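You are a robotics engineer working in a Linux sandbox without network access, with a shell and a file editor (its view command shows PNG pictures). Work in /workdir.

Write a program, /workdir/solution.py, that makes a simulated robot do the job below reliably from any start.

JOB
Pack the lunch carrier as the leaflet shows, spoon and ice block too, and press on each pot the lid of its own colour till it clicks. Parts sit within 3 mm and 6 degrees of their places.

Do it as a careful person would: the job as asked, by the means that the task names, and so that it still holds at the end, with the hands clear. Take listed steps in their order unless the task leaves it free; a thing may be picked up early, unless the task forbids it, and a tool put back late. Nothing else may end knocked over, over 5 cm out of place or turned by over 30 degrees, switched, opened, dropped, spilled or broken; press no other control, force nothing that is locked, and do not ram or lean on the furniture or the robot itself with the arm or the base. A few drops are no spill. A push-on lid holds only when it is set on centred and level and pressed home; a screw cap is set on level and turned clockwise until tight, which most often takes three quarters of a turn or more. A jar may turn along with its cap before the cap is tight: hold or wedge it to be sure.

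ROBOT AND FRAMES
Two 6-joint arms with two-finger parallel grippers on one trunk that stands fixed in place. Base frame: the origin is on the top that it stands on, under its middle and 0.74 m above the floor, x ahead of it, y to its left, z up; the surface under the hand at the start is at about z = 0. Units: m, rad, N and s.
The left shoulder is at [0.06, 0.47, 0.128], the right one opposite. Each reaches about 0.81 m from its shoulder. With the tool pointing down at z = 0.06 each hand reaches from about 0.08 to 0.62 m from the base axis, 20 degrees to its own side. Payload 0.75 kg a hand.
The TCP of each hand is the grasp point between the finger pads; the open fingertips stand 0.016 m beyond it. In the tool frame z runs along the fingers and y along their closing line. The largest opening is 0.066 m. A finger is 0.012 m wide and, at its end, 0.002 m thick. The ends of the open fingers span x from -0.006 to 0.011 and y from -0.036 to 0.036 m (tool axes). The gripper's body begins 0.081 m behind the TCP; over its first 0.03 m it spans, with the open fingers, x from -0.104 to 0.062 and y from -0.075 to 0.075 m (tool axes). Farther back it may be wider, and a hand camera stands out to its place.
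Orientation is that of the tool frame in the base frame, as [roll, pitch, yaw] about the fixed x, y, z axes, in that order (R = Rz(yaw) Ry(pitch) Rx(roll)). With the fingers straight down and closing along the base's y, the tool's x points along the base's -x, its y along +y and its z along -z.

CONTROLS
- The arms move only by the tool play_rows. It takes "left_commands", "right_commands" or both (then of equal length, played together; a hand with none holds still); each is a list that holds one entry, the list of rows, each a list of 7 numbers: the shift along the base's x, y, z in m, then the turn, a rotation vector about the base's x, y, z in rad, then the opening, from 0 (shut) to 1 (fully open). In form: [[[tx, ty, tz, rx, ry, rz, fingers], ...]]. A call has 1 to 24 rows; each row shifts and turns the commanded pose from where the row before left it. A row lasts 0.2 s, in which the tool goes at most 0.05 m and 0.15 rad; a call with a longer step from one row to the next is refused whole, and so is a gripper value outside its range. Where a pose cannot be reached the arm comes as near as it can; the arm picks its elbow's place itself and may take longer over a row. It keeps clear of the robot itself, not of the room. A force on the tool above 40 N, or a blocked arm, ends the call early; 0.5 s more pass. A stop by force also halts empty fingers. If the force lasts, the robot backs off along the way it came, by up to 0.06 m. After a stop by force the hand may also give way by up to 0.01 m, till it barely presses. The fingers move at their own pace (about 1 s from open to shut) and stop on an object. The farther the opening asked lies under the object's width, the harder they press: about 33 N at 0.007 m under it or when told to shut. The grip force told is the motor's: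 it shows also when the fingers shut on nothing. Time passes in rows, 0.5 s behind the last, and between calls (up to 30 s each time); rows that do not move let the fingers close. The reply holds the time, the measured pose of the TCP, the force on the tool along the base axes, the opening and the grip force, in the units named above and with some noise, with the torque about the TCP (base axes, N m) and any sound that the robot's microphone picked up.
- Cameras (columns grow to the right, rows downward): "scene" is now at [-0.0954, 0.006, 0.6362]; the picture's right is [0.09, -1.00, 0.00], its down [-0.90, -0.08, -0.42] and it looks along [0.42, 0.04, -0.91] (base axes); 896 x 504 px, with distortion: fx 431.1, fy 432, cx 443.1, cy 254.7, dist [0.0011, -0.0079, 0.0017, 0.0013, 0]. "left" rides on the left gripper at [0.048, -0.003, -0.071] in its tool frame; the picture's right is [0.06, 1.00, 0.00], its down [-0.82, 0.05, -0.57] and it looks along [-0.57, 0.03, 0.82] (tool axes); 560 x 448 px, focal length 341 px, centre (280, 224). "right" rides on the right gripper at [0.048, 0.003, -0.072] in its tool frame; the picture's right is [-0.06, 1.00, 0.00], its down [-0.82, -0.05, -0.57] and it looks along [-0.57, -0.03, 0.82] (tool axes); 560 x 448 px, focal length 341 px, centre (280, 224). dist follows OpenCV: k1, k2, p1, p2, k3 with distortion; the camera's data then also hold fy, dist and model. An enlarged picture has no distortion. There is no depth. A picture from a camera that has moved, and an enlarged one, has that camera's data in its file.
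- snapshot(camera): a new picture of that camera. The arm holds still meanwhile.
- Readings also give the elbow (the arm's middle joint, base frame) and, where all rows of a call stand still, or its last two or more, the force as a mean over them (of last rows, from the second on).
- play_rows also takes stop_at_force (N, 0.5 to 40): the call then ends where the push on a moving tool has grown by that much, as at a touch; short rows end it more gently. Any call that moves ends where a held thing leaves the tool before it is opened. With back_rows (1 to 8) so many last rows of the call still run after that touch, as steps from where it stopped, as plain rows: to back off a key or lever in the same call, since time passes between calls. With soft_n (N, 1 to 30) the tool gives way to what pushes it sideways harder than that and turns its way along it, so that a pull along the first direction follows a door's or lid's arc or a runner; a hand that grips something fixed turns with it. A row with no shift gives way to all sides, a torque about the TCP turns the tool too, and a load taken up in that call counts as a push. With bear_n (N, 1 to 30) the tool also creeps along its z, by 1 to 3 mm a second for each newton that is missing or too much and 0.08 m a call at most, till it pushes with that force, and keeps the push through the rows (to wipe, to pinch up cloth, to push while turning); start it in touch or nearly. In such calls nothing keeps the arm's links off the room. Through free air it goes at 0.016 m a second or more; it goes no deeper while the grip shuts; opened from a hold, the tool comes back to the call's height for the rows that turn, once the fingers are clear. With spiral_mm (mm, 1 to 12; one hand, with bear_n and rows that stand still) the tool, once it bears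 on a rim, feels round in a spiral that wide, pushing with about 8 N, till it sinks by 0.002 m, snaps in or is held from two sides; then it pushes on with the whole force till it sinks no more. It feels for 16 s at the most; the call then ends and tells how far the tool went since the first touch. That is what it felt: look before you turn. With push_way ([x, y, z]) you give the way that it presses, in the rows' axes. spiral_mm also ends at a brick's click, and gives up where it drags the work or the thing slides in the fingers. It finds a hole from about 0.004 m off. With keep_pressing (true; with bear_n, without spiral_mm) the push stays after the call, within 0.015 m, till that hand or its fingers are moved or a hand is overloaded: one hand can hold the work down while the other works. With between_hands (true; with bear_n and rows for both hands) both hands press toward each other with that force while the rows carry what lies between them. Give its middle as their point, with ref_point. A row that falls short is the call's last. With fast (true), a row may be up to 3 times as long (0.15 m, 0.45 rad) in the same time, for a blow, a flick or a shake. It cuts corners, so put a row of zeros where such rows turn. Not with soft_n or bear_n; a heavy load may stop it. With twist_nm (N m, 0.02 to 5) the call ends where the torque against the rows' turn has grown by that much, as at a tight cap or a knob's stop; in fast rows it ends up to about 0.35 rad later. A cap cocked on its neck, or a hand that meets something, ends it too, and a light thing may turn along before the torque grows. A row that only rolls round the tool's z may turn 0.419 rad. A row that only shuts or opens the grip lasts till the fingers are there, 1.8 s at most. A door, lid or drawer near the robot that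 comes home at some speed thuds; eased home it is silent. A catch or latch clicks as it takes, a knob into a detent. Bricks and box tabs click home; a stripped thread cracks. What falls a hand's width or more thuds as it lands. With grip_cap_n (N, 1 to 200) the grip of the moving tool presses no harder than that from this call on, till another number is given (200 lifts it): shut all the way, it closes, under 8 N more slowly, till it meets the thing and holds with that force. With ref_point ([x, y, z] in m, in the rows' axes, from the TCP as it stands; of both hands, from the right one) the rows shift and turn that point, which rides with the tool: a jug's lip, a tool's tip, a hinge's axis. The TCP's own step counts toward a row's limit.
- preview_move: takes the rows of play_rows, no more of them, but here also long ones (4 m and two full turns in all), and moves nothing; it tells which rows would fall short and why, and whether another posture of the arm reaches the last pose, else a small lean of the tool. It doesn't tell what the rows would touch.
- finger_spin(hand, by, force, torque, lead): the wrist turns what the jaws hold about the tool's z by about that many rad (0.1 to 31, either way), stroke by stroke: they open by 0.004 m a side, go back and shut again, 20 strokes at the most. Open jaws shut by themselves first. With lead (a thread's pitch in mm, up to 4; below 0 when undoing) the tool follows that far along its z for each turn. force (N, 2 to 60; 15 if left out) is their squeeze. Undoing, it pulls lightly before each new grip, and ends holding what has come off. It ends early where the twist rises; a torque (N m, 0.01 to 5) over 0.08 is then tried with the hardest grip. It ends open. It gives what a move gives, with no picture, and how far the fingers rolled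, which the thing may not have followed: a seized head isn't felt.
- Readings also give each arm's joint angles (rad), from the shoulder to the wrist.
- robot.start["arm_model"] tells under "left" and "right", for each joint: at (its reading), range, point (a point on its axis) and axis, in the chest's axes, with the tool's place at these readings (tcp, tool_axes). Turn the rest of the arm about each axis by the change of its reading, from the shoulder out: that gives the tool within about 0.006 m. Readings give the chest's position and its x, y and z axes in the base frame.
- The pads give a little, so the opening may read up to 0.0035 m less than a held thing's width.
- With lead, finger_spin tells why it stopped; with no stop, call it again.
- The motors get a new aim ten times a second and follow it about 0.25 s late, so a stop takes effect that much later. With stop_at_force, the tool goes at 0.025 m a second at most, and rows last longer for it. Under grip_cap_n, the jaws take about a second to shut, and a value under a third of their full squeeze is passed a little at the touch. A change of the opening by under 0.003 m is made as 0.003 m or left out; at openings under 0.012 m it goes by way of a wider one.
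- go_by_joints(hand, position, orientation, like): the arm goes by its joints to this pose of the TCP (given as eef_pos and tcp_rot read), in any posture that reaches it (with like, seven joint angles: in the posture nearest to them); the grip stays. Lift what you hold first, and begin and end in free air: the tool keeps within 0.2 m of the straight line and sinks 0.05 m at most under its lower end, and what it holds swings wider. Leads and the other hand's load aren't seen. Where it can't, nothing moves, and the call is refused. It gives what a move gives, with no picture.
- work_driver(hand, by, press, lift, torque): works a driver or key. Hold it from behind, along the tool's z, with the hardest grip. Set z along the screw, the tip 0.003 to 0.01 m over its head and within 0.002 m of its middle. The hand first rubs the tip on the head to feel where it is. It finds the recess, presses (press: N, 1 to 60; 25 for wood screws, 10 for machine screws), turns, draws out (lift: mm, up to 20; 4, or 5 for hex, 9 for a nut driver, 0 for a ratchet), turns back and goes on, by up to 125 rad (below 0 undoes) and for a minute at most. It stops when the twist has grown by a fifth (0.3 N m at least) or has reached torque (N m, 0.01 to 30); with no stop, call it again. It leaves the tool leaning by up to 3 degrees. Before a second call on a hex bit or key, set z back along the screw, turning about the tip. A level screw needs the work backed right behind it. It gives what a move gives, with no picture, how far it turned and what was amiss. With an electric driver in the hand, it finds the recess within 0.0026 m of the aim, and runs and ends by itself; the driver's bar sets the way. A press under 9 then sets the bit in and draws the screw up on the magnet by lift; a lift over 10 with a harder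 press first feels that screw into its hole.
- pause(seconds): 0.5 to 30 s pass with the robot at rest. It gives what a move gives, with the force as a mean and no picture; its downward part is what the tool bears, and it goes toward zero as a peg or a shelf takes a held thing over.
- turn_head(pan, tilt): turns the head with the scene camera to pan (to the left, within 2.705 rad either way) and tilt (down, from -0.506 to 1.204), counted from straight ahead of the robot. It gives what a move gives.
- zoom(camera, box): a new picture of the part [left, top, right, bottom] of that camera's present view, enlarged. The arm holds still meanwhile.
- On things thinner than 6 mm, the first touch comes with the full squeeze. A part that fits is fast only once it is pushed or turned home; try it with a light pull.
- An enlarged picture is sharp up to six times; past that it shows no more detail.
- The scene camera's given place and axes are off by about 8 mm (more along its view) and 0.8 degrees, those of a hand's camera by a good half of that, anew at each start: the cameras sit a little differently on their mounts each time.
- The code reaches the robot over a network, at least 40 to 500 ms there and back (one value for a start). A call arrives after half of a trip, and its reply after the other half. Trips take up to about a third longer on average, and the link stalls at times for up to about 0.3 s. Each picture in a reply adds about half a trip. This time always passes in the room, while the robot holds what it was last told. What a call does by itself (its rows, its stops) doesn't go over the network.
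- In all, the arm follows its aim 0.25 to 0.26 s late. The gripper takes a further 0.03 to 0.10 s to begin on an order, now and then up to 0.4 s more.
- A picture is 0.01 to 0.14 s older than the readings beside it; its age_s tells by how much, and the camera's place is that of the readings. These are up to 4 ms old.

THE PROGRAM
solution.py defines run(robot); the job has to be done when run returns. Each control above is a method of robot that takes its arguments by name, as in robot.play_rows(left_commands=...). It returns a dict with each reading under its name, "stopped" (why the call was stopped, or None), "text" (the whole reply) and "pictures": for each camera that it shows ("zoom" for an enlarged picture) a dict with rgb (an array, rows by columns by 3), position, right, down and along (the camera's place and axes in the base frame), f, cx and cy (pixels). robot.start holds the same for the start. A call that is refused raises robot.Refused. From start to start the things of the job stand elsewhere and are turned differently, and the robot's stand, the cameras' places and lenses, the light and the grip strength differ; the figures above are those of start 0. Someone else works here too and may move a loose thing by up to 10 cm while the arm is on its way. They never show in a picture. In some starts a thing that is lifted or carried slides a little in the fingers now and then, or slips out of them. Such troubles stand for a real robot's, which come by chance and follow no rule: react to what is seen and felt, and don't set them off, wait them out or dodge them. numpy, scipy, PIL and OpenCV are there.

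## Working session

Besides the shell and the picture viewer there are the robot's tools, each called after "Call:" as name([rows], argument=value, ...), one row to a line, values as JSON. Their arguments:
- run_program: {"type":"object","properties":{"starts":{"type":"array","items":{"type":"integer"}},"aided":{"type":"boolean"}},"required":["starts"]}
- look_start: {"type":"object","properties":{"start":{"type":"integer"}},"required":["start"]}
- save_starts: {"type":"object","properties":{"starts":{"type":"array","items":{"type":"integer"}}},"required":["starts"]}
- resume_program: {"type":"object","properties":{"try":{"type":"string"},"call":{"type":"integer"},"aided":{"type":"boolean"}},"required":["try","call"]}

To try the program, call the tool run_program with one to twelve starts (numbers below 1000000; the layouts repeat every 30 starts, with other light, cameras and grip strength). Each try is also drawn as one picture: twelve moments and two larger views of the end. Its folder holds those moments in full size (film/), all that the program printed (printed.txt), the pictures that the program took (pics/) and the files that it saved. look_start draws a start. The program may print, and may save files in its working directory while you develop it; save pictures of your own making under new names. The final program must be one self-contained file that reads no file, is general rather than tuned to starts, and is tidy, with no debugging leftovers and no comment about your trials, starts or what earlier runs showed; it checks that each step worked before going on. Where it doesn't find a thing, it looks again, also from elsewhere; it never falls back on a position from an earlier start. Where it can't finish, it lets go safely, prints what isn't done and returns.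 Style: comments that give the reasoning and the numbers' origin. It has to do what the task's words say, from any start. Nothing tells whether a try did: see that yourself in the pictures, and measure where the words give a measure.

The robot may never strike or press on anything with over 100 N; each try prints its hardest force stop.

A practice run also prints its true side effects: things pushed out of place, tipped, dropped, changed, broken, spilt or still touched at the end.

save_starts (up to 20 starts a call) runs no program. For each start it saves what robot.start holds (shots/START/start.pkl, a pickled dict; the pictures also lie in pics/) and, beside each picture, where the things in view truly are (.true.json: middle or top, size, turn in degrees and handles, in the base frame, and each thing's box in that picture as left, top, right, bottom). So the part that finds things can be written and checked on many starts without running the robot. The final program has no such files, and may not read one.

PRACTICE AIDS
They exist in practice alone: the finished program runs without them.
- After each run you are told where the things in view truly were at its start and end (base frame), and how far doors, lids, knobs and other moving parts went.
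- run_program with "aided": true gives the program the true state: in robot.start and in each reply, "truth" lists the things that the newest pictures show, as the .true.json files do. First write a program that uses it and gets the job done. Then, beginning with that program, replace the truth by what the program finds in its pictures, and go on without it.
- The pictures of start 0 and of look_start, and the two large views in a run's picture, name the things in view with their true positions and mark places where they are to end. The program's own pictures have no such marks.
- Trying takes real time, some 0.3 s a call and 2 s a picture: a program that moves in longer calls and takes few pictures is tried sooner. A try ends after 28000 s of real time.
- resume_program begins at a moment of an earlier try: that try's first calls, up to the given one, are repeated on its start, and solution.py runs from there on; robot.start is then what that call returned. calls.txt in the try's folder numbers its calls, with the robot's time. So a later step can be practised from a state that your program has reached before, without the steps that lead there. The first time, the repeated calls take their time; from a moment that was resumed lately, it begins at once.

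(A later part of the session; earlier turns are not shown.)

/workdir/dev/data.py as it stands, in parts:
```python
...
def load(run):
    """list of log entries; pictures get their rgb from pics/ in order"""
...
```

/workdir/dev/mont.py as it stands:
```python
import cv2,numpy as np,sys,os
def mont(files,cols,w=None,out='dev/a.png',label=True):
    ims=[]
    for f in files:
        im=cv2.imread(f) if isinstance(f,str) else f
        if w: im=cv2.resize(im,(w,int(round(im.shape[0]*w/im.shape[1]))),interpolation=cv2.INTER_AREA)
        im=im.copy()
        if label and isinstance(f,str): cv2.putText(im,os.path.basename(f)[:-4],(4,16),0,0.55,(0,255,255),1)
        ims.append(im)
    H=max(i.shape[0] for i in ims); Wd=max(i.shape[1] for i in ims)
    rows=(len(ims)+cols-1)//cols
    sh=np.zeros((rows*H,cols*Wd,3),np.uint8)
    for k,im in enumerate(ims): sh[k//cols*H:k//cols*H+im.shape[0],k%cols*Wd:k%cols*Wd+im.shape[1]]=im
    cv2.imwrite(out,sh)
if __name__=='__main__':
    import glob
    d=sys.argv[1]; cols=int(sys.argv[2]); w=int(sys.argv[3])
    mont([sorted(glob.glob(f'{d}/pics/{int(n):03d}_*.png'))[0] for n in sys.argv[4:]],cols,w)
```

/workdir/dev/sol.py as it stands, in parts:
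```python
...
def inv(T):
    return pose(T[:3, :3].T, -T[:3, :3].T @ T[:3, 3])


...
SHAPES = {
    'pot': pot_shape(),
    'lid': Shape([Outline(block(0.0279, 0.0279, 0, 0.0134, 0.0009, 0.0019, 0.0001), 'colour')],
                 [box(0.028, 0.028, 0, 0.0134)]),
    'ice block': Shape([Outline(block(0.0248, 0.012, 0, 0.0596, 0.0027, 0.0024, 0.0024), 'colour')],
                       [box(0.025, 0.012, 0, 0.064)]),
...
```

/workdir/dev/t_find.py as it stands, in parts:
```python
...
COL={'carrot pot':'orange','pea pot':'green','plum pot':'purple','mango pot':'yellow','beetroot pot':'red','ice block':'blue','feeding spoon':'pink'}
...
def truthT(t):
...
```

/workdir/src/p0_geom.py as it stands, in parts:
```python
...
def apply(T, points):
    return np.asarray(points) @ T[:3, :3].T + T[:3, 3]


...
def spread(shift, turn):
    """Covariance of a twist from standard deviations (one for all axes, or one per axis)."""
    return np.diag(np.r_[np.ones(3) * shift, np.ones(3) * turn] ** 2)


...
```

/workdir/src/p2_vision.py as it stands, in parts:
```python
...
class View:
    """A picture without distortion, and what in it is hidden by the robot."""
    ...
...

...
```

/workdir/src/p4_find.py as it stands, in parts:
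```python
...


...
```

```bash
        self.size = np.array(rgb.shape[1::-1])
        U, _, V = np.linalg.svd(np.array([picture['right'], picture['down'], picture['along']]).T)
        self.read_pose, self.width = pose(U @ V, picture['position']), width
        # The robot is near black and without colour; shaded purple is as dark, but coloured.
        top = self.rgb.max(axis=2)
        robot = (top < 50) & (top - self.rgb.min(axis=2) < 14)
        self.hidden = cv2.dilate(cv2.morphologyEx(robot.astype(np.uint8), cv2.MORPH_OPEN, np.ones((5, 5))), np.ones((9, 9)))

    def pixels(self, points):
        """Pixels of points given in the camera's frame."""
        return points[..., :2] / np.maximum(points[..., 2:], 1e-3) * self.f + self.centre

    def clear(self, pixels, border=4):
        """Whether these pixels lie in the picture and are not covered by the robot."""
        inside = ((pixels > border) & (pixels < self.size - 1 - border)).all(axis=-1)
        column, row = np.moveaxis(np.clip(pixels, 0, self.size - 1).astype(int), -1, 0)
        return inside & (self.hidden[row, column] == 0)

    def sample(self, pixels, image=None):
        grid = np.float32(pixels).reshape(-1, pixels.shape[-2], 2)
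        values = cv2.remap(self.rgb if image is None else image, grid, None, cv2.INTER_LINEAR, borderMode=cv2.BORDER_REPLICATE)
        return values.reshape(pixels.shape[:-1] + values.shape[2:])

    def on_plane(self, camera_pose, pixel, z):
        ray = camera_pose[:3, :3] @ np.r_[(pixel - self.centre) / self.f, 1]
        return camera_pose[:3, 3] + ray * (z - camera_pose[2, 3]) / min(ray[2], -1e-3)


def tint(rgb, colour):
    """Saturation where the hue is that of this colour; damped in the dark, where hue is noise."""
    hsv = cv2.cvtColor(rgb, cv2.COLOR_RGB2HSV)
    hue, width = HUES[colour]
    return hsv[..., 1] * hsv[..., 2] / (hsv[..., 2] + 12) * np.clip(3 - 2 * np.abs(wrap(hsv[..., 0] - hue, 360)) / width, 0, 1)


def greyness(rgb):
    """Near 0 on the carrier and the leaflet, below -0.25 on the wooden top."""
    return (rgb[..., 2] - rgb[..., 0]) / (rgb[..., 2] + rgb[..., 0] + 10)


def edge_offsets(view, pixels, normals, cue, reach):
    """How far along each outward normal the edge with this cue lies (pixels; nan where none)."""
    steps = np.arange(-reach - 3, reach + 4)
    line = pixels[:, None] + steps[:, None] * normals[:, None]
    aside = normals[:, None, ::-1] * [-1, 1]
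    rgb = (view.sample(line - aside) + view.sample(line) + view.sample(line + aside)) / 3
    usable = True
    if cue in HUES:
        # The tint tells which edge is meant, but it saturates early: the full colour locates it.
        level, least, plenty = tint(rgb, cue), 0.1, 0.3
        slope = np.linalg.norm(rgb[:, 3:-1] - rgb[:, 1:-3], axis=2)
        drop = level[:, 1:-5] - level[:, 5:-1]
    else:
        if cue == 'finger':
            level, least, plenty = -rgb.max(axis=2), 12, 40
            usable = level[:, :-6] > -65
        elif cue == 'plate':
            level, least, plenty = greyness(rgb), 0.033, 0.07
        else:
            level, least, plenty = np.log(rgb.mean(axis=2) + 5) * (1 if cue == 'rim' else -1), 0.035, 0.2
        slope = level[:, 1:-3] - level[:, 3:-1]
        drop = slope[:, 1:-1]
    if cue != 'finger':
        usable = view.clear(line[:, 3:-3], 0)
    peak = (slope[:, 1:-1] >= slope[:, :-2]) & (slope[:, 1:-1] >= slope[:, 2:]) & (drop > least) & usable
    merit = peak * np.minimum(drop, plenty) * np.exp(-(steps[3:-3] / reach) ** 2)
    rows, best = np.arange(len(pixels)), merit.argmax(axis=1)
    before, at, after = slope[rows, best], slope[rows, best + 1], slope[rows, best + 2]
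    offsets = best - reach + 0.5 * (before - after) / np.minimum(before - 2 * at + after, -1e-6)
    return np.where(merit[rows, best] > 0, offsets, np.nan)


def silhouette(view, points, spacing):
    """Evenly spaced points (camera frame) on the outline of a convex set, and outward normals."""
    points = points[points[:, 2] > 0.01]
    if len(points) < 3:
        return np.zeros((0, 3)), np.zeros((0, 2))
    hull = points[cv2.convexHull(np.float32(view.pixels(points)), returnPoints=False)[:, 0]]
    following = np.roll(hull, -1, axis=0)
    sides = view.pixels(following) - view.pixels(hull)
    lengths = np.linalg.norm(sides, axis=1) + 1e-9
    ends = np.cumsum(lengths)
    run = np.arange(spacing / 2, ends[-1], max(spacing, ends[-1] / 1000))
    k = np.searchsorted(ends, run)
    left = ends[k] - run
    keep = (lengths[k] < 12) | ((left > 3) & (lengths[k] - left > 3))      # blur rounds sharp corners
    k, t = k[keep], (1 - left / lengths[k])[keep]
    t = t * hull[k, 2] / (t * hull[k, 2] + (1 - t) * following[k, 2])      # evenly spaced in the picture
    return hull[k] + (following - hull)[k] * t[:, None], sides[k, ::-1] * [1, -1] / lengths[k, None]


def blocked(points, solid):
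    """Whether a box lies between the camera and these points (all in the camera's frame)."""
    eye, rays = inv(solid.pose)[:3, 3], points @ solid.pose[:3, :3] + 1e-9
    a, b = (-solid.half - 0.001 - eye) / rays, (solid.half + 0.001 - eye) / rays
    enter, leave = np.minimum(a, b).max(axis=1), np.maximum(a, b).min(axis=1)
    return (enter < leave) & (leave > 0) & (enter < 1 - 0.003 / points[:, 2])


# A member is a shape of some colour at a pose within the group that is fitted as one.
Member = namedtuple('Member', 'shape colour pose', defaults=(None, np.eye(4)))
# pose: group in the camera's frame. share and count: of the outline points that should be seen,
# those found. info and pull: what the edges say about a twist of the pose, as normal equations.
Fit = namedtuple('Fit', 'pose share count info pull')
NO_FIT = Fit(np.eye(4), 0.0, 0, np.zeros((6, 6)), np.zeros(6))


def visible_outline(view, members, M, blockers):
    """Points (group's frame), normals and cues of all that should be seen of a group at pose M."""
    found, solids = [], []
    for member in members:
        T = M @ member.pose
        back = inv(T)
        for outline in member.shape.outlines:
            points, normals = silhouette(view, apply(T, outline.points), 3 if outline.cue == 'colour' else 5)
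            keep = view.clear(view.pixels(points)) | (outline.cue == 'finger')
            if outline.seen:
                keep &= outline.seen(apply(back, points), back[:3, 3])
            cue = member.colour if outline.cue == 'colour' else outline.cue
            found.append((points[keep], normals[keep], np.full(keep.sum(), cue), np.full(keep.sum(), len(solids) + outline.solid)))
        solids += placed(T, member.shape.solids)
    points, normals, cues, owners = (np.concatenate(column) for column in zip(*found))
    keep = np.ones(len(points), bool)
    for k, solid in enumerate(solids + blockers):
        keep &= (owners == k) | ~blocked(points, solid)
    return apply(inv(M), points[keep]), normals[keep], cues[keep]


def edge_jacobian(view, M, points, normals):
    """Pixels that each outline point moves along its normal per unit twist of the pose."""
    seen = apply(M, points)
    way = np.c_[normals, -(normals * seen[:, :2]).sum(axis=1) / seen[:, 2]] * view.f / seen[:, 2:] @ M[:3, :3]
    return np.c_[way, np.cross(points, way)]


def fit(view, members, expected, doubt, blockers=(), start=None):
    """Pose of a group from its edges, given where it is expected and the covariance of that.
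    The search along the normals begins as wide as the doubt demands and then narrows."""
    M, stiffness, reach = expected if start is None else start, np.linalg.inv(doubt), None
    for _ in range(12):
        points, normals, cues = visible_outline(view, members, M, list(blockers))
        if len(points) < 8:
            return NO_FIT
        J = edge_jacobian(view, M, points, normals)
        last = reach == 3
        reach = int(np.clip(2 * np.sqrt(((J @ doubt) * J).sum(axis=1).mean()), 4, 45) if reach is None else max(3, reach * 0.65))
        pixels, offsets = view.pixels(apply(M, points)), np.zeros(len(points))
        for cue in set(cues):
            offsets[cues == cue] = edge_offsets(view, pixels[cues == cue], normals[cues == cue], cue, reach)
        due, found = len(points), np.isfinite(offsets)
        targets = (pixels + offsets[:, None] * normals)[found]
        points, normals = points[found], normals[found]
        # An edge is good to about half a pixel plus 0.15 mm of shape error, and as neighbouring
        # points share their errors, many count for no more than about fifty.
        noise = 0.5 + 0.00015 * view.f / apply(M, points)[:, 2]
        for scale in (reach / 2, reach / 4, reach / 6):
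            misses = ((targets - view.pixels(apply(M, points))) * normals).sum(axis=1)
            J = edge_jacobian(view, M, points, normals)
            weights = 1 / (np.maximum(noise, scale) ** 2 + misses ** 2) / (1 + due / 50)
            info, pull = J.T * weights @ J, J.T * weights @ misses
            step = np.linalg.solve(info + stiffness, pull - stiffness @ untwist(inv(expected) @ M))
            M = M @ twist(step)
        if last:
            break
    count = int((np.abs(misses - J @ step) < 1.2 * noise).sum())
    return Fit(M, count / due, count, info, pull - info @ step)


def best_fit(view, members, expected, doubt, blockers=(), tries=1, enough=0.8):
    """As fit, but if little is found, begun anew from poses scattered as the doubt allows."""
    scatter = np.random.default_rng(0).multivariate_normal(np.zeros(6), doubt, tries)
    best = fit(view, members, expected, doubt, blockers)
    for shift in scatter[1:]:
        if best.share >= enough:
            break
        other = fit(view, members, expected, doubt, blockers, expected @ twist(shift))
        best = max(best, other, key=lambda f: f.count * f.share)
    return best


E
cat > p3_belief.py <<'E'
# ---------------------------------------------------------------- what is known of the robot's errors

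class Calibration:
    """Kalman filter over the errors of both arms and all cameras, and the carrier's pose.

    An arm's error is six joint offsets and a shift of its foot; they explain what its camera sees
    to about 0.3 mm. The rest is a small twist of the tool that fades as the arm moves on.
    """
    SIZE = 21
    JOINTS, FOOT, MOUNT, LOCAL = slice(0, 6), slice(6, 9), slice(9, 15), slice(15, 21)
    SCENE, CARRIER = slice(42, 48), slice(48, 51)
    LOCAL_DOUBT = spread(0.0007, 0.004)

    def __init__(self):
        arm = np.r_[[0.03] * 6, [0.003] * 3, [0.004] * 3, [0.008] * 3, np.sqrt(np.diag(self.LOCAL_DOUBT))]
        self.x = np.zeros(51)
        self.P = np.diag(np.r_[arm, arm, [0.006, 0.006, 0.01], [0.012] * 3, [0.02] * 3] ** 2)

    def indices(self, hand):
        return np.arange(self.SIZE) + (0 if hand == 'left' else self.SIZE)

    def true_tool(self, hand, q, x=None):
        """Where the tool truly is when its joints read q."""
        errors = (self.x if x is None else x)[self.indices(hand)]
        return pose(p=errors[self.FOOT]) @ forward(hand, q + errors[self.JOINTS]) @ twist(errors[self.LOCAL])

    def joints_for(self, hand, T):
        """What the joints must read for the tool truly to be at T."""
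        errors = self.x[self.indices(hand)]
        return inverse(hand, pose(p=-errors[self.FOOT]) @ T @ inv(twist(errors[self.LOCAL]))) - errors[self.JOINTS]

    def mount(self, hand, x=None):
        return HAND_CAMERA[hand] @ twist((self.x if x is None else x)[self.indices(hand)][self.MOUNT])

    def camera(self, view, x=None):
        if view.camera == 'scene':
            return view.read_pose @ twist((self.x if x is None else x)[self.SCENE])
        q = inverse(view.camera, view.read_pose @ inv(HAND_CAMERA[view.camera]))
        return self.true_tool(view.camera, q, x) @ self.mount(view.camera, x)

    def carrier(self, x=None):
        return flat(*(self.x if x is None else x)[self.CARRIER])

    def reset_carrier(self, T, doubt):
        self.x[self.CARRIER] = T[0, 3], T[1, 3], yaw_of(T)
        self.P[self.CARRIER, :] = self.P[:, self.CARRIER] = 0
        self.loosen_carrier(doubt)

    def loosen_carrier(self, doubt):
        self.P[self.CARRIER, self.CARRIER] += np.diag([doubt, doubt, doubt / 0.15]) ** 2

    def moved(self, hand, before, after):
        """The local error fades over some 0.15 m or 1 rad."""
        change = untwist(inv(before) @ after)
        kept = np.exp(-np.linalg.norm(change[:3]) / 0.15 - np.linalg.norm(change[3:]) - 0.02)
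        local = self.indices(hand)[self.LOCAL]
        self.x[local] *= kept
        self.P[local, :] *= kept
        self.P[:, local] *= kept
        self.P[np.ix_(local, local)] += (1 - kept ** 2) * self.LOCAL_DOUBT

    def jacobian(self, relation, x):
        back = inv(relation(x))
        return np.array([untwist(back @ relation(x + 1e-6 * unit)) for unit in np.eye(len(x))]).T / 1e-6

    def expect(self, relation):
        """Pose and covariance of relation(x): some group's pose in some camera's frame."""
        J = self.jacobian(relation, self.x)
        return relation(self.x), J @ self.P @ J.T + spread(0.0003, 0.002)

    def learn(self, relation, found, free=0.0):
        """Iterated update from a fit. `free` is the covariance of the group's own pose, where that
        is not part of the state. No fit is trusted beyond 0.2 mm and 2 mrad."""
        soften = np.linalg.inv(np.eye(6) + found.info @ (spread(0.0002, 0.002) + free))
        info, pull, x = soften @ found.info, soften @ found.pull, self.x
        for _ in range(3):
            J = self.jacobian(relation, x)
            gain = self.P @ J.T @ np.linalg.inv(np.eye(6) + info @ J @ self.P @ J.T)
            x = self.x + gain @ (pull - info @ (untwist(inv(found.pose) @ relation(x)) + J @ (self.x - x)))
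        P = self.P - gain @ info @ J @ self.P
        self.x, self.P = x, (P + P.T) / 2


E
cat > p4_find.py <<'E'
# ---------------------------------------------------------------- finding things without a guess

def on_table(x, y):
    """Whether a place is on the top and within either arm's reach."""
    return -0.09 < x < 0.72 and abs(y) < 0.66


def blobs(view, colour):
    """Convex hulls of the patches of this colour."""
    level, least = tint(view.rgb, colour), 0.25
    if colour in ('red', 'orange', 'yellow'):
        # The wood is orange too, only paler; how pale depends on the light and the camera.
        wood = tint(view.rgb[::4, ::4].copy(), 'orange')
        wood = np.percentile(wood[wood > 0.3], 40) if (wood > 0.3).mean() > 0.1 else 0.52
        least = {'red': 0.5, 'orange': wood + 0.4 * (0.9 - wood), 'yellow': wood + 0.1}[colour]
    mask = cv2.morphologyEx(np.uint8(level > least), cv2.MORPH_OPEN, np.ones((3, 3)))
    gap = 2 * int(view.f * (0.004 if view.camera == 'scene' else 0.015)) + 3      # joins a pot's band to its food
    mask = cv2.morphologyEx(mask, cv2.MORPH_CLOSE, cv2.getStructuringElement(cv2.MORPH_ELLIPSE, (gap, gap)))
    contours = cv2.findContours(mask, cv2.RETR_EXTERNAL, cv2.CHAIN_APPROX_SIMPLE)[0]
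    return [np.float32(cv2.convexHull(c)[:, 0]) for c in contours if cv2.contourArea(c) > 60]


def middle_of(polygon):
    moments = cv2.moments(polygon)
    return np.array([moments['m10'], moments['m01']]) / moments['m00']


def coloured_points(kind):
    return np.vstack([outline.points for outline in SHAPES[kind].outlines if kind != 'pot' or len(outline.points) != 20])


def overlap(view, M, kind, blob):
    """Intersection over union of a blob and the coloured part of a shape at pose M (camera frame)."""
    hull = cv2.convexHull(np.float32(view.pixels(apply(M, coloured_points(kind)))))
    common = cv2.intersectConvexConvex(hull, blob)[0]
    return common / (cv2.contourArea(hull) + cv2.contourArea(blob) - common)


def guess_pose(view, camera, kind, blob, floor=0.0):
    """The upright pose in which a part of this kind covers a blob best, and that overlap."""
    points = coloured_points(kind)
    height, middle = floor + points[:, 2].mean(), middle_of(blob)
    x, y, _ = view.on_plane(camera, middle, height)
    if not on_table(x, y):
        return 0.0, None
    guesses = []
    for yaw in np.arange(0, np.pi / (2 if SYMMETRY[kind] == 4 else 1) - 0.01, np.pi / 18):
        T = flat(x, y, yaw, floor)
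        hull = cv2.convexHull(np.float32(view.pixels(apply(inv(camera) @ T, points))))
        T[:3, 3] += view.on_plane(camera, middle, height) - view.on_plane(camera, middle_of(hull), height)
        guesses.append((overlap(view, inv(camera) @ T, kind, blob), T))
    return max(guesses, key=lambda guess: guess[0])


def bowl_shows(view, M):
    """How much greyer it is where a spoon at pose M has its bowl than beyond its other end."""
    pixels = view.pixels(apply(M, [[[side * x, 0, 0.007] for x in np.linspace(0.052, 0.092, 9)] for side in (-1, 1)]))
    grey = np.where(view.clear(pixels), greyness(view.sample(pixels)), np.nan)
    return np.nanmean(grey[0]) - np.nanmean(grey[1]) if np.isfinite(grey).any(axis=1).all() else 0.0


def rectangle_search(view, camera, frames, half, rim):
    """Best level shift of any of these frames that puts a pale rectangle amid wood; rim tells how
    far to look beyond its left and right, lower and upper side."""
    pale = np.float32((greyness(view.rgb) > -0.16) & (view.rgb.min(axis=2) > 70))
    wood = np.float32((greyness(view.rgb) < -0.2) & (view.hidden == 0))
    inside = np.array([[x, y, 0] for x in np.linspace(-0.94, 0.94, 9) * half[0] for y in np.linspace(-0.92, 0.92, 7) * half[1]])
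    outside = np.array([[side * (half[0] + rim[0]), y, 0] for side in (-1, 1) for y in np.linspace(-0.9, 0.9, 7) * half[1]] +
                       [[x, side * (half[1] + gap), 0] for side, gap in ((-1, rim[1]), (1, rim[2])) if gap
                        for x in np.linspace(-0.9, 0.9, 9) * half[0]])
    shifts = np.array([[x, y, 0] for x in np.arange(0.08, 0.66, 0.01) for y in np.arange(-0.34, 0.345, 0.01)])

    def scores(frame):
        return sum(view.sample(view.pixels(apply(inv(camera), shifts[:, None] + apply(frame, points))), image).mean(axis=1)
                   for points, image in ((inside, pale), (outside, wood)))
    table = np.array([scores(frame) for frame in frames])
    k, shift = np.unravel_index(table.argmax(), table.shape)
    return k, shifts[shift]


E
cat > /workdir/dev/build.py <<'E'
import glob,sys
def build(dev=True,out='/workdir/solution.py',tail=None):
    src=''.join(open(f).read() for f in sorted(glob.glob('/workdir/src/p*.py')))
    if dev: src+='\n\n'+open('/workdir/dev/devtail.py').read()
    if tail: src+='\n\n'+open(tail).read()
    open(out,'w').write(src.rstrip('\n')+'\n')
if __name__=='__main__':
    build('final' not in sys.argv,tail=next((a for a in sys.argv[1:] if a.endswith('.py')),None))
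    build(False,'/workdir/dev/sol.py')
E
touch /workdir/dev/devtail.py
cat > /workdir/dev/t_find.py <<'E'
import sys; sys.path.insert(0,'/workdir/dev')
import build; build.build(False,'/workdir/dev/sol.py')
from sol import *
import pickle,json,time
COL={'carrot pot':'orange','pea pot':'green','plum pot':'purple','mango pot':'yellow','beetroot pot':'red','ice block':'blue','feeding spoon':'pink'}
def kindof(n): return 'lid' if 'lid' in n else 'pot' if 'pot' in n else 'ice block' if 'ice' in n else 'spoon' if 'spoon' in n else None
def truthT(t):
    T=flat(t['centre'][0],t['centre'][1],np.radians(t['yaw']))
    return T@flat(.0258,0) if 'spoon' in t['name'] else T
if __name__=='__main__':
  for s in range(40):
    d=pickle.load(open(f'/workdir/shots/{s}/start.pkl','rb')); tr={t['name']:t for t in json.load(open(f'/workdir/shots/{s}/pics/000_scene.true.json'))['things']}
    v=View('scene',d['pictures']['scene']); cal=Calibration(); t0=time.time(); cam=cal.camera(v)
    yaws=np.arange(0,np.pi,np.pi/24)
    k,sh=rectangle_search(v,cam,[flat(0,0,y,.012) for y in yaws],(.125,.102),(.016,.016,.016))
    fs=[]
    for y in (yaws[k],yaws[k]+np.pi):
        cal.reset_carrier(flat(sh[0],sh[1],y),.008); rel=lambda x:inv(cal.camera(v,x))@cal.carrier(x)
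        fs.append((fit(v,[Member(carrier_shape())],*cal.expect(rel)),y))
    fs.sort(key=lambda f:-f[0].count); f,y=fs[0]; cal.reset_carrier(flat(sh[0],sh[1],y),.008); cal.learn(rel,f)
    e=untwist(inv(truthT(tr['lunch carrier']))@cal.carrier()); cam=cal.camera(v); t1=time.time()
    out=f'{s} car {f.share:.2f}/{fs[1][0].share:.2f} e {e[0]*1e3:.0f} {e[1]*1e3:.0f} {np.degrees(e[5]):.0f} |'
    for n,t in tr.items():
        kind=kindof(n)
        if not kind: continue
        c=COL.get(n,n.split()[0]); res=[]
        for b in blobs(v,c):
            o,T=guess_pose(v,cam,kind,b)
            if o<.4: continue
            f=fit(v,[Member(SHAPES[kind],c)],inv(cam)@T,spread([.004,.004,.002],[.02,.02,.12]))
            if f.count: res.append((overlap(v,f.pose,kind,b),f.share,cam@f.pose))
        res.sort(key=lambda r:-r[0]*r[1])
        if not res: out+=f' [{n} none]'; continue
        e=untwist(inv(truthT(t))@res[0][2]); ey=wrap(yaw_of(res[0][2])-np.radians(t['yaw']),np.pi/(2 if SYMMETRY[kind]==4 else 1))
        dist=np.linalg.norm(res[0][2][:2,3]-truthT(t)[:2,3])
        if dist>.025 or abs(ey)>.1 or res[0][0]*res[0][1]<.5 or (len(res)>1 and res[1][0]*res[1][1]>.8*res[0][0]*res[0][1]):
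            out+=f' [{n} d{dist*1e3:.0f} y{np.degrees(ey):.0f} '+' '.join(f'{a:.2f}*{b:.2f}' for a,b,_ in res[:2])+']'
    print(out,f't {t1-t0:.1f} {time.time()-t1:.1f}')
E
cd /workdir; python dev/t_find.py
```

```text
0 car 0.90/0.36 e 9 11 -1 | [plum pot d163 y6 0.92*0.51 0.70*0.25] [mango pot d501 y34 0.84*0.15 0.56*0.22] [beetroot pot d737 y-24 0.87*0.13 0.56*0.19] [feeding spoon d14 y-0 0.57*0.51] t 0.5 0.2
1 car 0.81/0.38 e -10 -25 1 | [pea pot d28 y0 0.86*0.97 0.81*0.35] [plum pot d739 y-4 0.93*0.19 0.58*0.21] [mango pot d28 y4 0.77*0.81 0.78*0.35] [beetroot pot d505 y-4 0.90*0.48 0.45*0.17] [feeding spoon d29 y2 0.77*0.39] [yellow pot lid d25 y3 0.89*0.66 0.66*0.36] [red pot lid d28 y-0 0.94*0.79] t 0.5 0.2
2 car 0.92/0.37 e 3 2 -1 | [carrot pot d503 y11 0.85*0.24 0.50*0.15] [pea pot d91 y4 0.83*0.93 0.93*0.62] [mango pot d826 y37 0.80*0.21 0.55*0.20] [beetroot pot d434 y-24 0.86*0.54 0.55*0.46] [feeding spoon d5 y-0 0.74*0.54] [green pot lid d4 y1 0.95*0.50 0.85*0.53] t 0.5 0.2
3 car 0.85/0.34 e -1 2 0 | [carrot pot d441 y33 0.87*0.25 0.53*0.14] [plum pot d392 y25 0.91*0.48 0.69*0.27] [beetroot pot d3 y1 0.75*0.59 0.89*0.40] [feeding spoon none] [green pot lid d584 y-40 0.86*0.63 0.94*0.45] t 0.5 0.2
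4 car 0.88/0.37 e 5 -6 -0 | [plum pot d3 y11 0.75*0.47 0.92*0.06] [mango pot d5 y-3 0.80*0.49 0.77*0.47] [beetroot pot d353 y10 0.90*0.31 0.48*0.44] [feeding spoon d15 y1 0.61*0.41] [green pot lid d8 y-1 0.95*0.91 0.90*0.92] t 0.5 0.2
5 car 0.84/0.38 e -2 2 1 | [carrot pot d0 y1 0.60*0.52 0.87*0.24] [plum pot d507 y19 0.87*0.38 0.52*0.08] [mango pot d2 y-1 0.57*0.93 0.81*0.54] [feeding spoon d6 y3 0.43*0.30] t 0.5 0.2
6 car 0.74/0.36 e -9 6 -1 | [carrot pot d7 y-0 0.57*0.78 0.88*0.39] [plum pot d592 y-8 0.90*0.35 0.48*0.62] [mango pot d368 y-14 0.78*0.34 0.72*0.33] [beetroot pot d560 y-32 0.88*0.53 0.43*0.28] [feeding spoon d15 y1 0.54*0.25] t 0.5 0.2
7 car 0.86/0.40 e -6 0 -1 | [carrot pot d752 y-35 0.89*0.50 0.60*0.22] [plum pot d8 y8 0.64*0.49 0.86*0.30] [beetroot pot d570 y-10 0.82*0.93 0.40*0.86] [yellow pot lid d3 y-1 0.93*0.48 0.89*0.39] t 0.4 0.2
8 car 0.86/0.37 e 3 -7 0 | [carrot pot d622 y14 0.88*0.45 0.51*0.22] [plum pot d353 y-31 0.87*0.45 0.70*0.49] [mango pot d652 y13 0.78*0.39 0.65*0.21] [beetroot pot d431 y11 0.89*0.26 0.45*0.31] [ice block none] [feeding spoon d1 y-1 0.52*0.05] t 0.5 0.2
9 car 0.83/0.36 e -1 7 -1 | [carrot pot d418 y-29 0.86*0.15 0.56*0.16] [pea pot d10 y-0 0.84*1.00 0.82*0.93] [plum pot d465 y-20 0.91*0.28 0.75*0.31] [beetroot pot d725 y1 0.90*0.31 0.62*0.30] [feeding spoon d4 y-2 0.66*0.57] [yellow pot lid d714 y0 0.88*0.73 0.90*0.45] t 0.5 0.2
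10 car 0.84/0.33 e -10 -10 -1 | [carrot pot d13 y-1 0.68*0.57 0.85*0.34] [plum pot d501 y-37 0.88*0.24 0.58*0.15] [mango pot d12 y0 0.84*0.57 0.83*0.24] [beetroot pot d422 y15 0.91*0.50 0.52*0.38] [feeding spoon d19 y2 0.58*0.46] [orange pot lid d18 y0 0.95*0.50 0.59*0.18] [yellow pot lid d657 y15 0.76*0.71 0.93*0.46] t 0.5 0.2
11 car 0.73/0.41 e -5 -5 1 | [carrot pot d403 y35 0.84*0.31 0.46*0.19] [plum pot d563 y17 0.86*0.47 0.55*0.16] [mango pot d9 y-0 0.77*0.60 0.81*0.36] [beetroot pot d618 y33 0.91*0.28 0.66*0.36] [feeding spoon d6 y2 0.45*0.32] [orange pot lid d6 y-1 0.94*0.50 0.40*0.14] t 0.4 0.2
12 car 0.78/0.40 e 5 1 -1 | [carrot pot d7 y0 0.63*0.57 0.85*0.29] [pea pot d344 y40 0.86*0.55 0.90*0.52] [plum pot d477 y-15 0.71*0.14 0.55*0.12] [mango pot d580 y-14 0.81*0.50 0.47*0.27] [beetroot pot d8 y2 0.52*0.85 0.90*0.47] [feeding spoon d9 y-4 0.54*0.31] [orange pot lid d7 y-0 0.93*0.48 0.54*0.36] [purple pot lid d5 y-5 0.61*0.75 0.49*0.17] t 0.5 0.2
13 car 0.86/0.38 e -5 4 -0 | [carrot pot d12 y-0 0.61*0.58 0.85*0.29] [plum pot d160 y-16 0.86*0.92 0.66*0.37] [mango pot d696 y26 0.91*0.40 0.63*0.20] [feeding spoon none] t 0.4 0.2
14 car 0.84/0.34 e -2 -4 -0 | [plum pot d697 y-40 0.89*0.34 0.48*0.20] [mango pot d3 y-1 0.78*0.40 0.79*0.33] [beetroot pot d3 y33 0.52*0.28] [feeding spoon d7 y2 0.67*0.36] [red pot lid d668 y-9 0.46*0.23] t 0.5 0.2
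15 car 0.86/0.34 e 6 9 1 | [carrot pot d441 y38 0.88*0.32 0.45*0.44] [plum pot d256 y43 0.87*0.37 0.51*0.15] [mango pot d690 y-40 0.81*0.23 0.62*0.10] [beetroot pot d406 y39 0.88*0.42] [feeding spoon d15 y-2 0.60*0.32] [yellow pot lid d15 y-0 0.93*0.46 0.55*0.24] t 0.5 0.2
16 car 0.75/0.34 e 1 -12 -1 | [carrot pot d375 y33 0.87*0.24 0.57*0.13] [plum pot d419 y25 0.86*0.38 0.70*0.44] [mango pot d469 y-2 0.81*0.42 0.63*0.10] [feeding spoon d19 y-1 0.54*0.81] t 0.5 0.2
17 car 0.80/0.37 e -8 1 1 | [carrot pot d5 y-1 0.57*0.82 0.84*0.41] [plum pot d347 y14 0.92*0.24 0.55*0.15] [mango pot d1 y4 0.87*0.53 0.82*0.37] [beetroot pot d7 y3 0.50*1.00 0.89*0.32] [feeding spoon d16 y3 0.71*0.54] t 0.4 0.2
18 car 0.86/0.35 e 4 2 0 | [carrot pot d430 y29 0.87*0.37 0.44*0.24] [plum pot d574 y-41 0.89*0.15 0.51*0.21] [beetroot pot d541 y20 0.89*0.36 0.47*0.35] [feeding spoon d8 y2 0.48*0.34] [orange pot lid d6 y1 0.95*0.44] [yellow pot lid d6 y0 0.90*0.71 0.82*0.75] t 0.5 0.2
19 car 0.75/0.42 e -7 4 0 | [carrot pot d390 y5 0.84*0.67 0.64*0.59] [pea pot d10 y1 0.89*0.50 0.89*0.23] [plum pot d479 y-16 0.86*0.58 0.66*0.38] [mango pot d11 y1 0.86*0.51 0.81*0.25] [feeding spoon d11 y-1 0.59*0.54] [green pot lid d12 y1 0.92*0.96 0.88*0.82] [yellow pot lid d730 y29 0.77*0.57 0.93*0.45] t 0.5 0.2
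20 car 0.79/0.45 e 9 -2 0 | [carrot pot d611 y-31 0.87*0.30 0.57*0.18] [plum pot d10 y4 0.68*0.46 0.89*0.30] [beetroot pot d355 y-41 0.87*0.56 0.48*0.47] [ice block d9 y-20 0.59*0.50] [feeding spoon d11 y0 0.50*0.46] [red pot lid d13 y-1 0.94*0.39 0.43*0.26] t 0.5 0.2
21 car 0.76/0.39 e 4 -6 1 | [carrot pot d466 y35 0.86*0.17 0.54*0.12] [mango pot d566 y-29 0.78*0.35 0.74*0.34] [beetroot pot d7 y1 0.43*1.00 0.91*0.32] [feeding spoon d5 y5 0.57*0.61] t 0.5 0.2
22 car 0.70/0.35 e -1 -24 0 | [carrot pot d167 y-30 0.80*0.61 0.60*0.33] [pea pot d25 y1 0.90*0.61 0.87*0.30] [plum pot d24 y-1 0.47*0.92] [mango pot d504 y-11 0.83*0.32 0.77*0.31] [beetroot pot d657 y17 0.88*0.52 0.62*0.60] [feeding spoon none] t 0.5 0.2
23 car 0.88/0.31 e 2 -13 -0 | [pea pot d345 y-10 0.82*0.93 0.88*0.83] [plum pot d113 y25 0.89*0.57 0.70*0.51] [beetroot pot d468 y42 0.89*0.36 0.45*0.58] [feeding spoon d15 y-2 0.67*0.41] [green pot lid d9 y0 0.95*0.55 0.74*0.69] t 0.5 0.2
24 car 0.83/0.33 e -2 2 1 | [carrot pot d734 y39 0.86*0.23 0.53*0.14] [mango pot d726 y12 0.79*0.34 0.59*0.23] [feeding spoon d9 y6 0.50*0.32] t 0.5 0.2
25 car 0.80/0.42 e 7 1 1 | [carrot pot d7 y7 0.42*0.67 0.87*0.19] [pea pot d3 y2 0.91*0.95 0.84*1.00] [plum pot d467 y-40 0.90*0.49 0.76*0.37] [mango pot d4 y6 0.76*0.45 0.82*0.20] [beetroot pot d7 y9 0.49*0.69 0.87*0.38] [yellow pot lid d8 y0 0.95*0.50 0.69*0.37] t 0.5 0.2
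26 car 0.91/0.42 e -1 3 0 | [carrot pot d747 y27 0.89*0.19 0.49*0.05] [mango pot d6 y-2 0.91*0.45 0.76*0.33] [feeding spoon d4 y-4 0.72*0.32] [yellow pot lid d3 y1 0.87*0.79 0.85*0.68] t 0.5 0.2
27 car 0.85/0.33 e 11 2 0 | [pea pot d502 y-25 0.83*0.30] [mango pot d576 y8 0.83*0.22 0.51*0.31] [feeding spoon d14 y-5 0.55*0.40] [orange pot lid d11 y-1 0.96*0.51 0.59*0.14] [yellow pot lid d10 y0 0.93*0.49 0.46*0.23] t 0.4 0.2
28 car 0.85/0.41 e -7 2 0 | [carrot pot d710 y-43 0.85*0.37 0.40*0.21] [pea pot d7 y0 0.91*0.53 0.86*0.28] [plum pot d8 y1 0.66*0.76 0.89*0.55] [mango pot d493 y24 0.78*0.31 0.64*0.21] [beetroot pot d552 y6 0.88*0.25 0.52*0.14] [feeding spoon d7 y-3 0.70*0.27] [purple pot lid d5 y-0 0.91*0.54 0.57*0.32] t 0.5 0.2
29 car 0.83/0.37 e -3 -11 0 | [carrot pot d12 y1 0.49*0.97 0.84*0.29] [pea pot d449 y-11 0.81*1.00 0.88*0.91] [plum pot d469 y19 0.87*0.70 0.68*0.58] [beetroot pot d459 y41 0.89*0.34 0.57*0.42] [feeding spoon none] [purple pot lid d6 y-1 0.93*0.50 0.60*0.34] t 0.5 0.2
30 car 0.89/0.34 e -2 -4 -1 | [mango pot d495 y32 0.82*0.25 0.58*0.21] [beetroot pot d729 y-26 0.89*0.16 0.53*0.22] [feeding spoon d12 y-1 0.71*0.47] t 0.5 0.2
31 car 0.84/0.37 e 2 5 0 | [carrot pot d263 y-25 0.82*0.31 0.67*0.13] [plum pot d754 y-1 0.86*0.37 0.47*0.10] [feeding spoon none] [yellow pot lid d6 y2 0.94*0.52 0.69*0.43] t 0.5 0.2
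32 car 0.88/0.37 e 9 5 0 | [carrot pot d511 y13 0.83*0.32 0.49*0.30] [pea pot d83 y5 0.83*0.93 0.88*0.69] [plum pot d576 y16 0.87*0.37 0.63*0.41] [mango pot d834 y38 0.79*0.24 0.55*0.26] [beetroot pot d439 y-22 0.86*0.62 0.57*0.31] [feeding spoon d14 y-3 0.52*0.23] [green pot lid d103 y-6 0.86*0.62 0.95*0.22] [yellow pot lid d12 y1 0.92*0.49 0.51*0.30] t 0.5 0.2
33 car 0.75/0.30 e -11 -8 -0 | [carrot pot d430 y36 0.86*0.22 0.51*0.15] [plum pot d381 y25 0.90*0.49 0.68*0.27] [mango pot d12 y-0 0.59*0.84 0.82*0.38] [beetroot pot d13 y0 0.72*0.56 0.92*0.31] [feeding spoon d19 y0 0.43*0.50] [orange pot lid d16 y-0 0.94*0.52 0.44*0.11] [green pot lid d587 y-43 0.85*0.41 0.95*0.34] t 0.5 0.2
34 car 0.82/0.34 e 4 9 0 | [carrot pot d14 y-1 0.51*0.94 0.86*0.28] [plum pot d14 y8 0.74*0.62 0.90*0.28] [mango pot d13 y-2 0.75*0.57 0.77*0.46] [beetroot pot d352 y10 0.89*0.23 0.46*0.24] [feeding spoon none] t 0.5 0.2
35 car 0.81/0.31 e -0 -5 -0 | [plum pot d508 y16 0.93*0.25 0.57*0.09] [mango pot d536 y-21 0.79*0.54 0.57*0.14] [feeding spoon d7 y6 0.58*0.27] t 0.5 0.2
36 car 0.82/0.40 e 9 9 -0 | [carrot pot d13 y0 0.59*0.74 0.86*0.29] [plum pot d12 y7 0.47*0.64 0.90*0.28] [beetroot pot d12 y2 0.79*0.78 0.87*0.58] [feeding spoon none] t 0.5 0.2
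37 car 0.84/0.40 e -5 -4 -1 | [carrot pot d757 y-33 0.86*0.42 0.59*0.19] [plum pot d636 y-38 0.86*0.38 0.51*0.29] [beetroot pot d564 y-10 0.85*0.67 0.46*1.00] [yellow pot lid d5 y-1 0.92*0.47 0.87*0.45] t 0.5 0.2
38 car 0.81/0.39 e 12 0 -1 | [carrot pot d631 y9 0.87*0.32 0.49*0.28] [pea pot d13 y-2 0.91*0.41 0.85*0.34] [plum pot d9 y-1 0.70*0.44 0.88*0.32] [beetroot pot d14 y12 0.45*0.70 0.88*0.35] [ice block none] [feeding spoon d14 y4 0.56*0.33] [yellow pot lid d655 y-14 0.78*0.77 0.89*0.64] t 0.5 0.2
39 car 0.81/0.33 e -9 11 0 | [carrot pot d411 y-28 0.86*0.18 0.57*0.18] [pea pot d14 y2 0.88*0.94 0.82*0.93] [plum pot d16 y0 0.75*0.32 0.90*0.26] [beetroot pot d718 y-3 0.92*0.32 0.63*0.16] [feeding spoon d16 y-1 0.64*0.57] [yellow pot lid d726 y0 0.85*0.78 0.90*0.50] t 0.5 0.2
```

```bash
cd /workdir; cat > dev/viz.py <<'E'
import sys; sys.path.insert(0,'/workdir/dev')
import numpy as np, cv2
from mont import mont
def overlay(S,v,groups,scale=2,polys=()):
    """groups: (members, M, blockers)"""
    im=cv2.resize(np.uint8(np.clip(v.rgb,0,255))[:,:,::-1],None,fx=scale,fy=scale,interpolation=cv2.INTER_CUBIC)
    for mem,M,bl in groups:
        P,n,c=S.visible_outline(v,mem,M,list(bl))
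        for p in v.pixels(S.apply(M,P)): cv2.circle(im,tuple(np.round(((p+.5)*scale-.5)*16).astype(int)),12,(255,255,0),-1,cv2.LINE_AA,4)
    for b in polys: cv2.polylines(im,[np.int32((b+.5)*scale)],True,(255,255,255),1)
    return im
E
cat > dev/t1.py <<'E'
from t_find import *; import sol as S; from viz import *
ims=[]
for s in (0,6,9,27):
    d=pickle.load(open(f'/workdir/shots/{s}/start.pkl','rb')); tr={t['name']:t for t in json.load(open(f'/workdir/shots/{s}/pics/000_scene.true.json'))['things']}
    v=View('scene',d['pictures']['scene']); cam=v.read_pose
    for n in ('carrot pot','plum pot','mango pot','beetroot pot','feeding spoon','yellow pot lid','orange pot lid'):
        t=tr[n]; kind=kindof(n); c=COL.get(n,n.split()[0]); mem=[Member(SHAPES[kind],c)]
        bs=blobs(v,c); p=v.pixels(apply(inv(cam),t['centre'])); b=min(bs,key=lambda b:np.linalg.norm(middle_of(b)-p)) if bs else None
        T=truthT(t)
        if b is not None and np.linalg.norm(middle_of(b)-p)<30: T=guess_pose(v,cam,kind,b)[1]
        f=fit(v,mem,inv(cam)@T,spread([.004,.004,.002],[.02,.02,.12]))
        im=cv2.copyMakeBorder(overlay(S,v,[(mem,f.pose,[])],4,bs),200,200,200,200,0); x,y=(p*4+200).astype(int); ims.append(im[y-120:y+120,x-120:x+120])
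mont(ims,7)
E
python dev/t1.py
```

```text
(no output)
```

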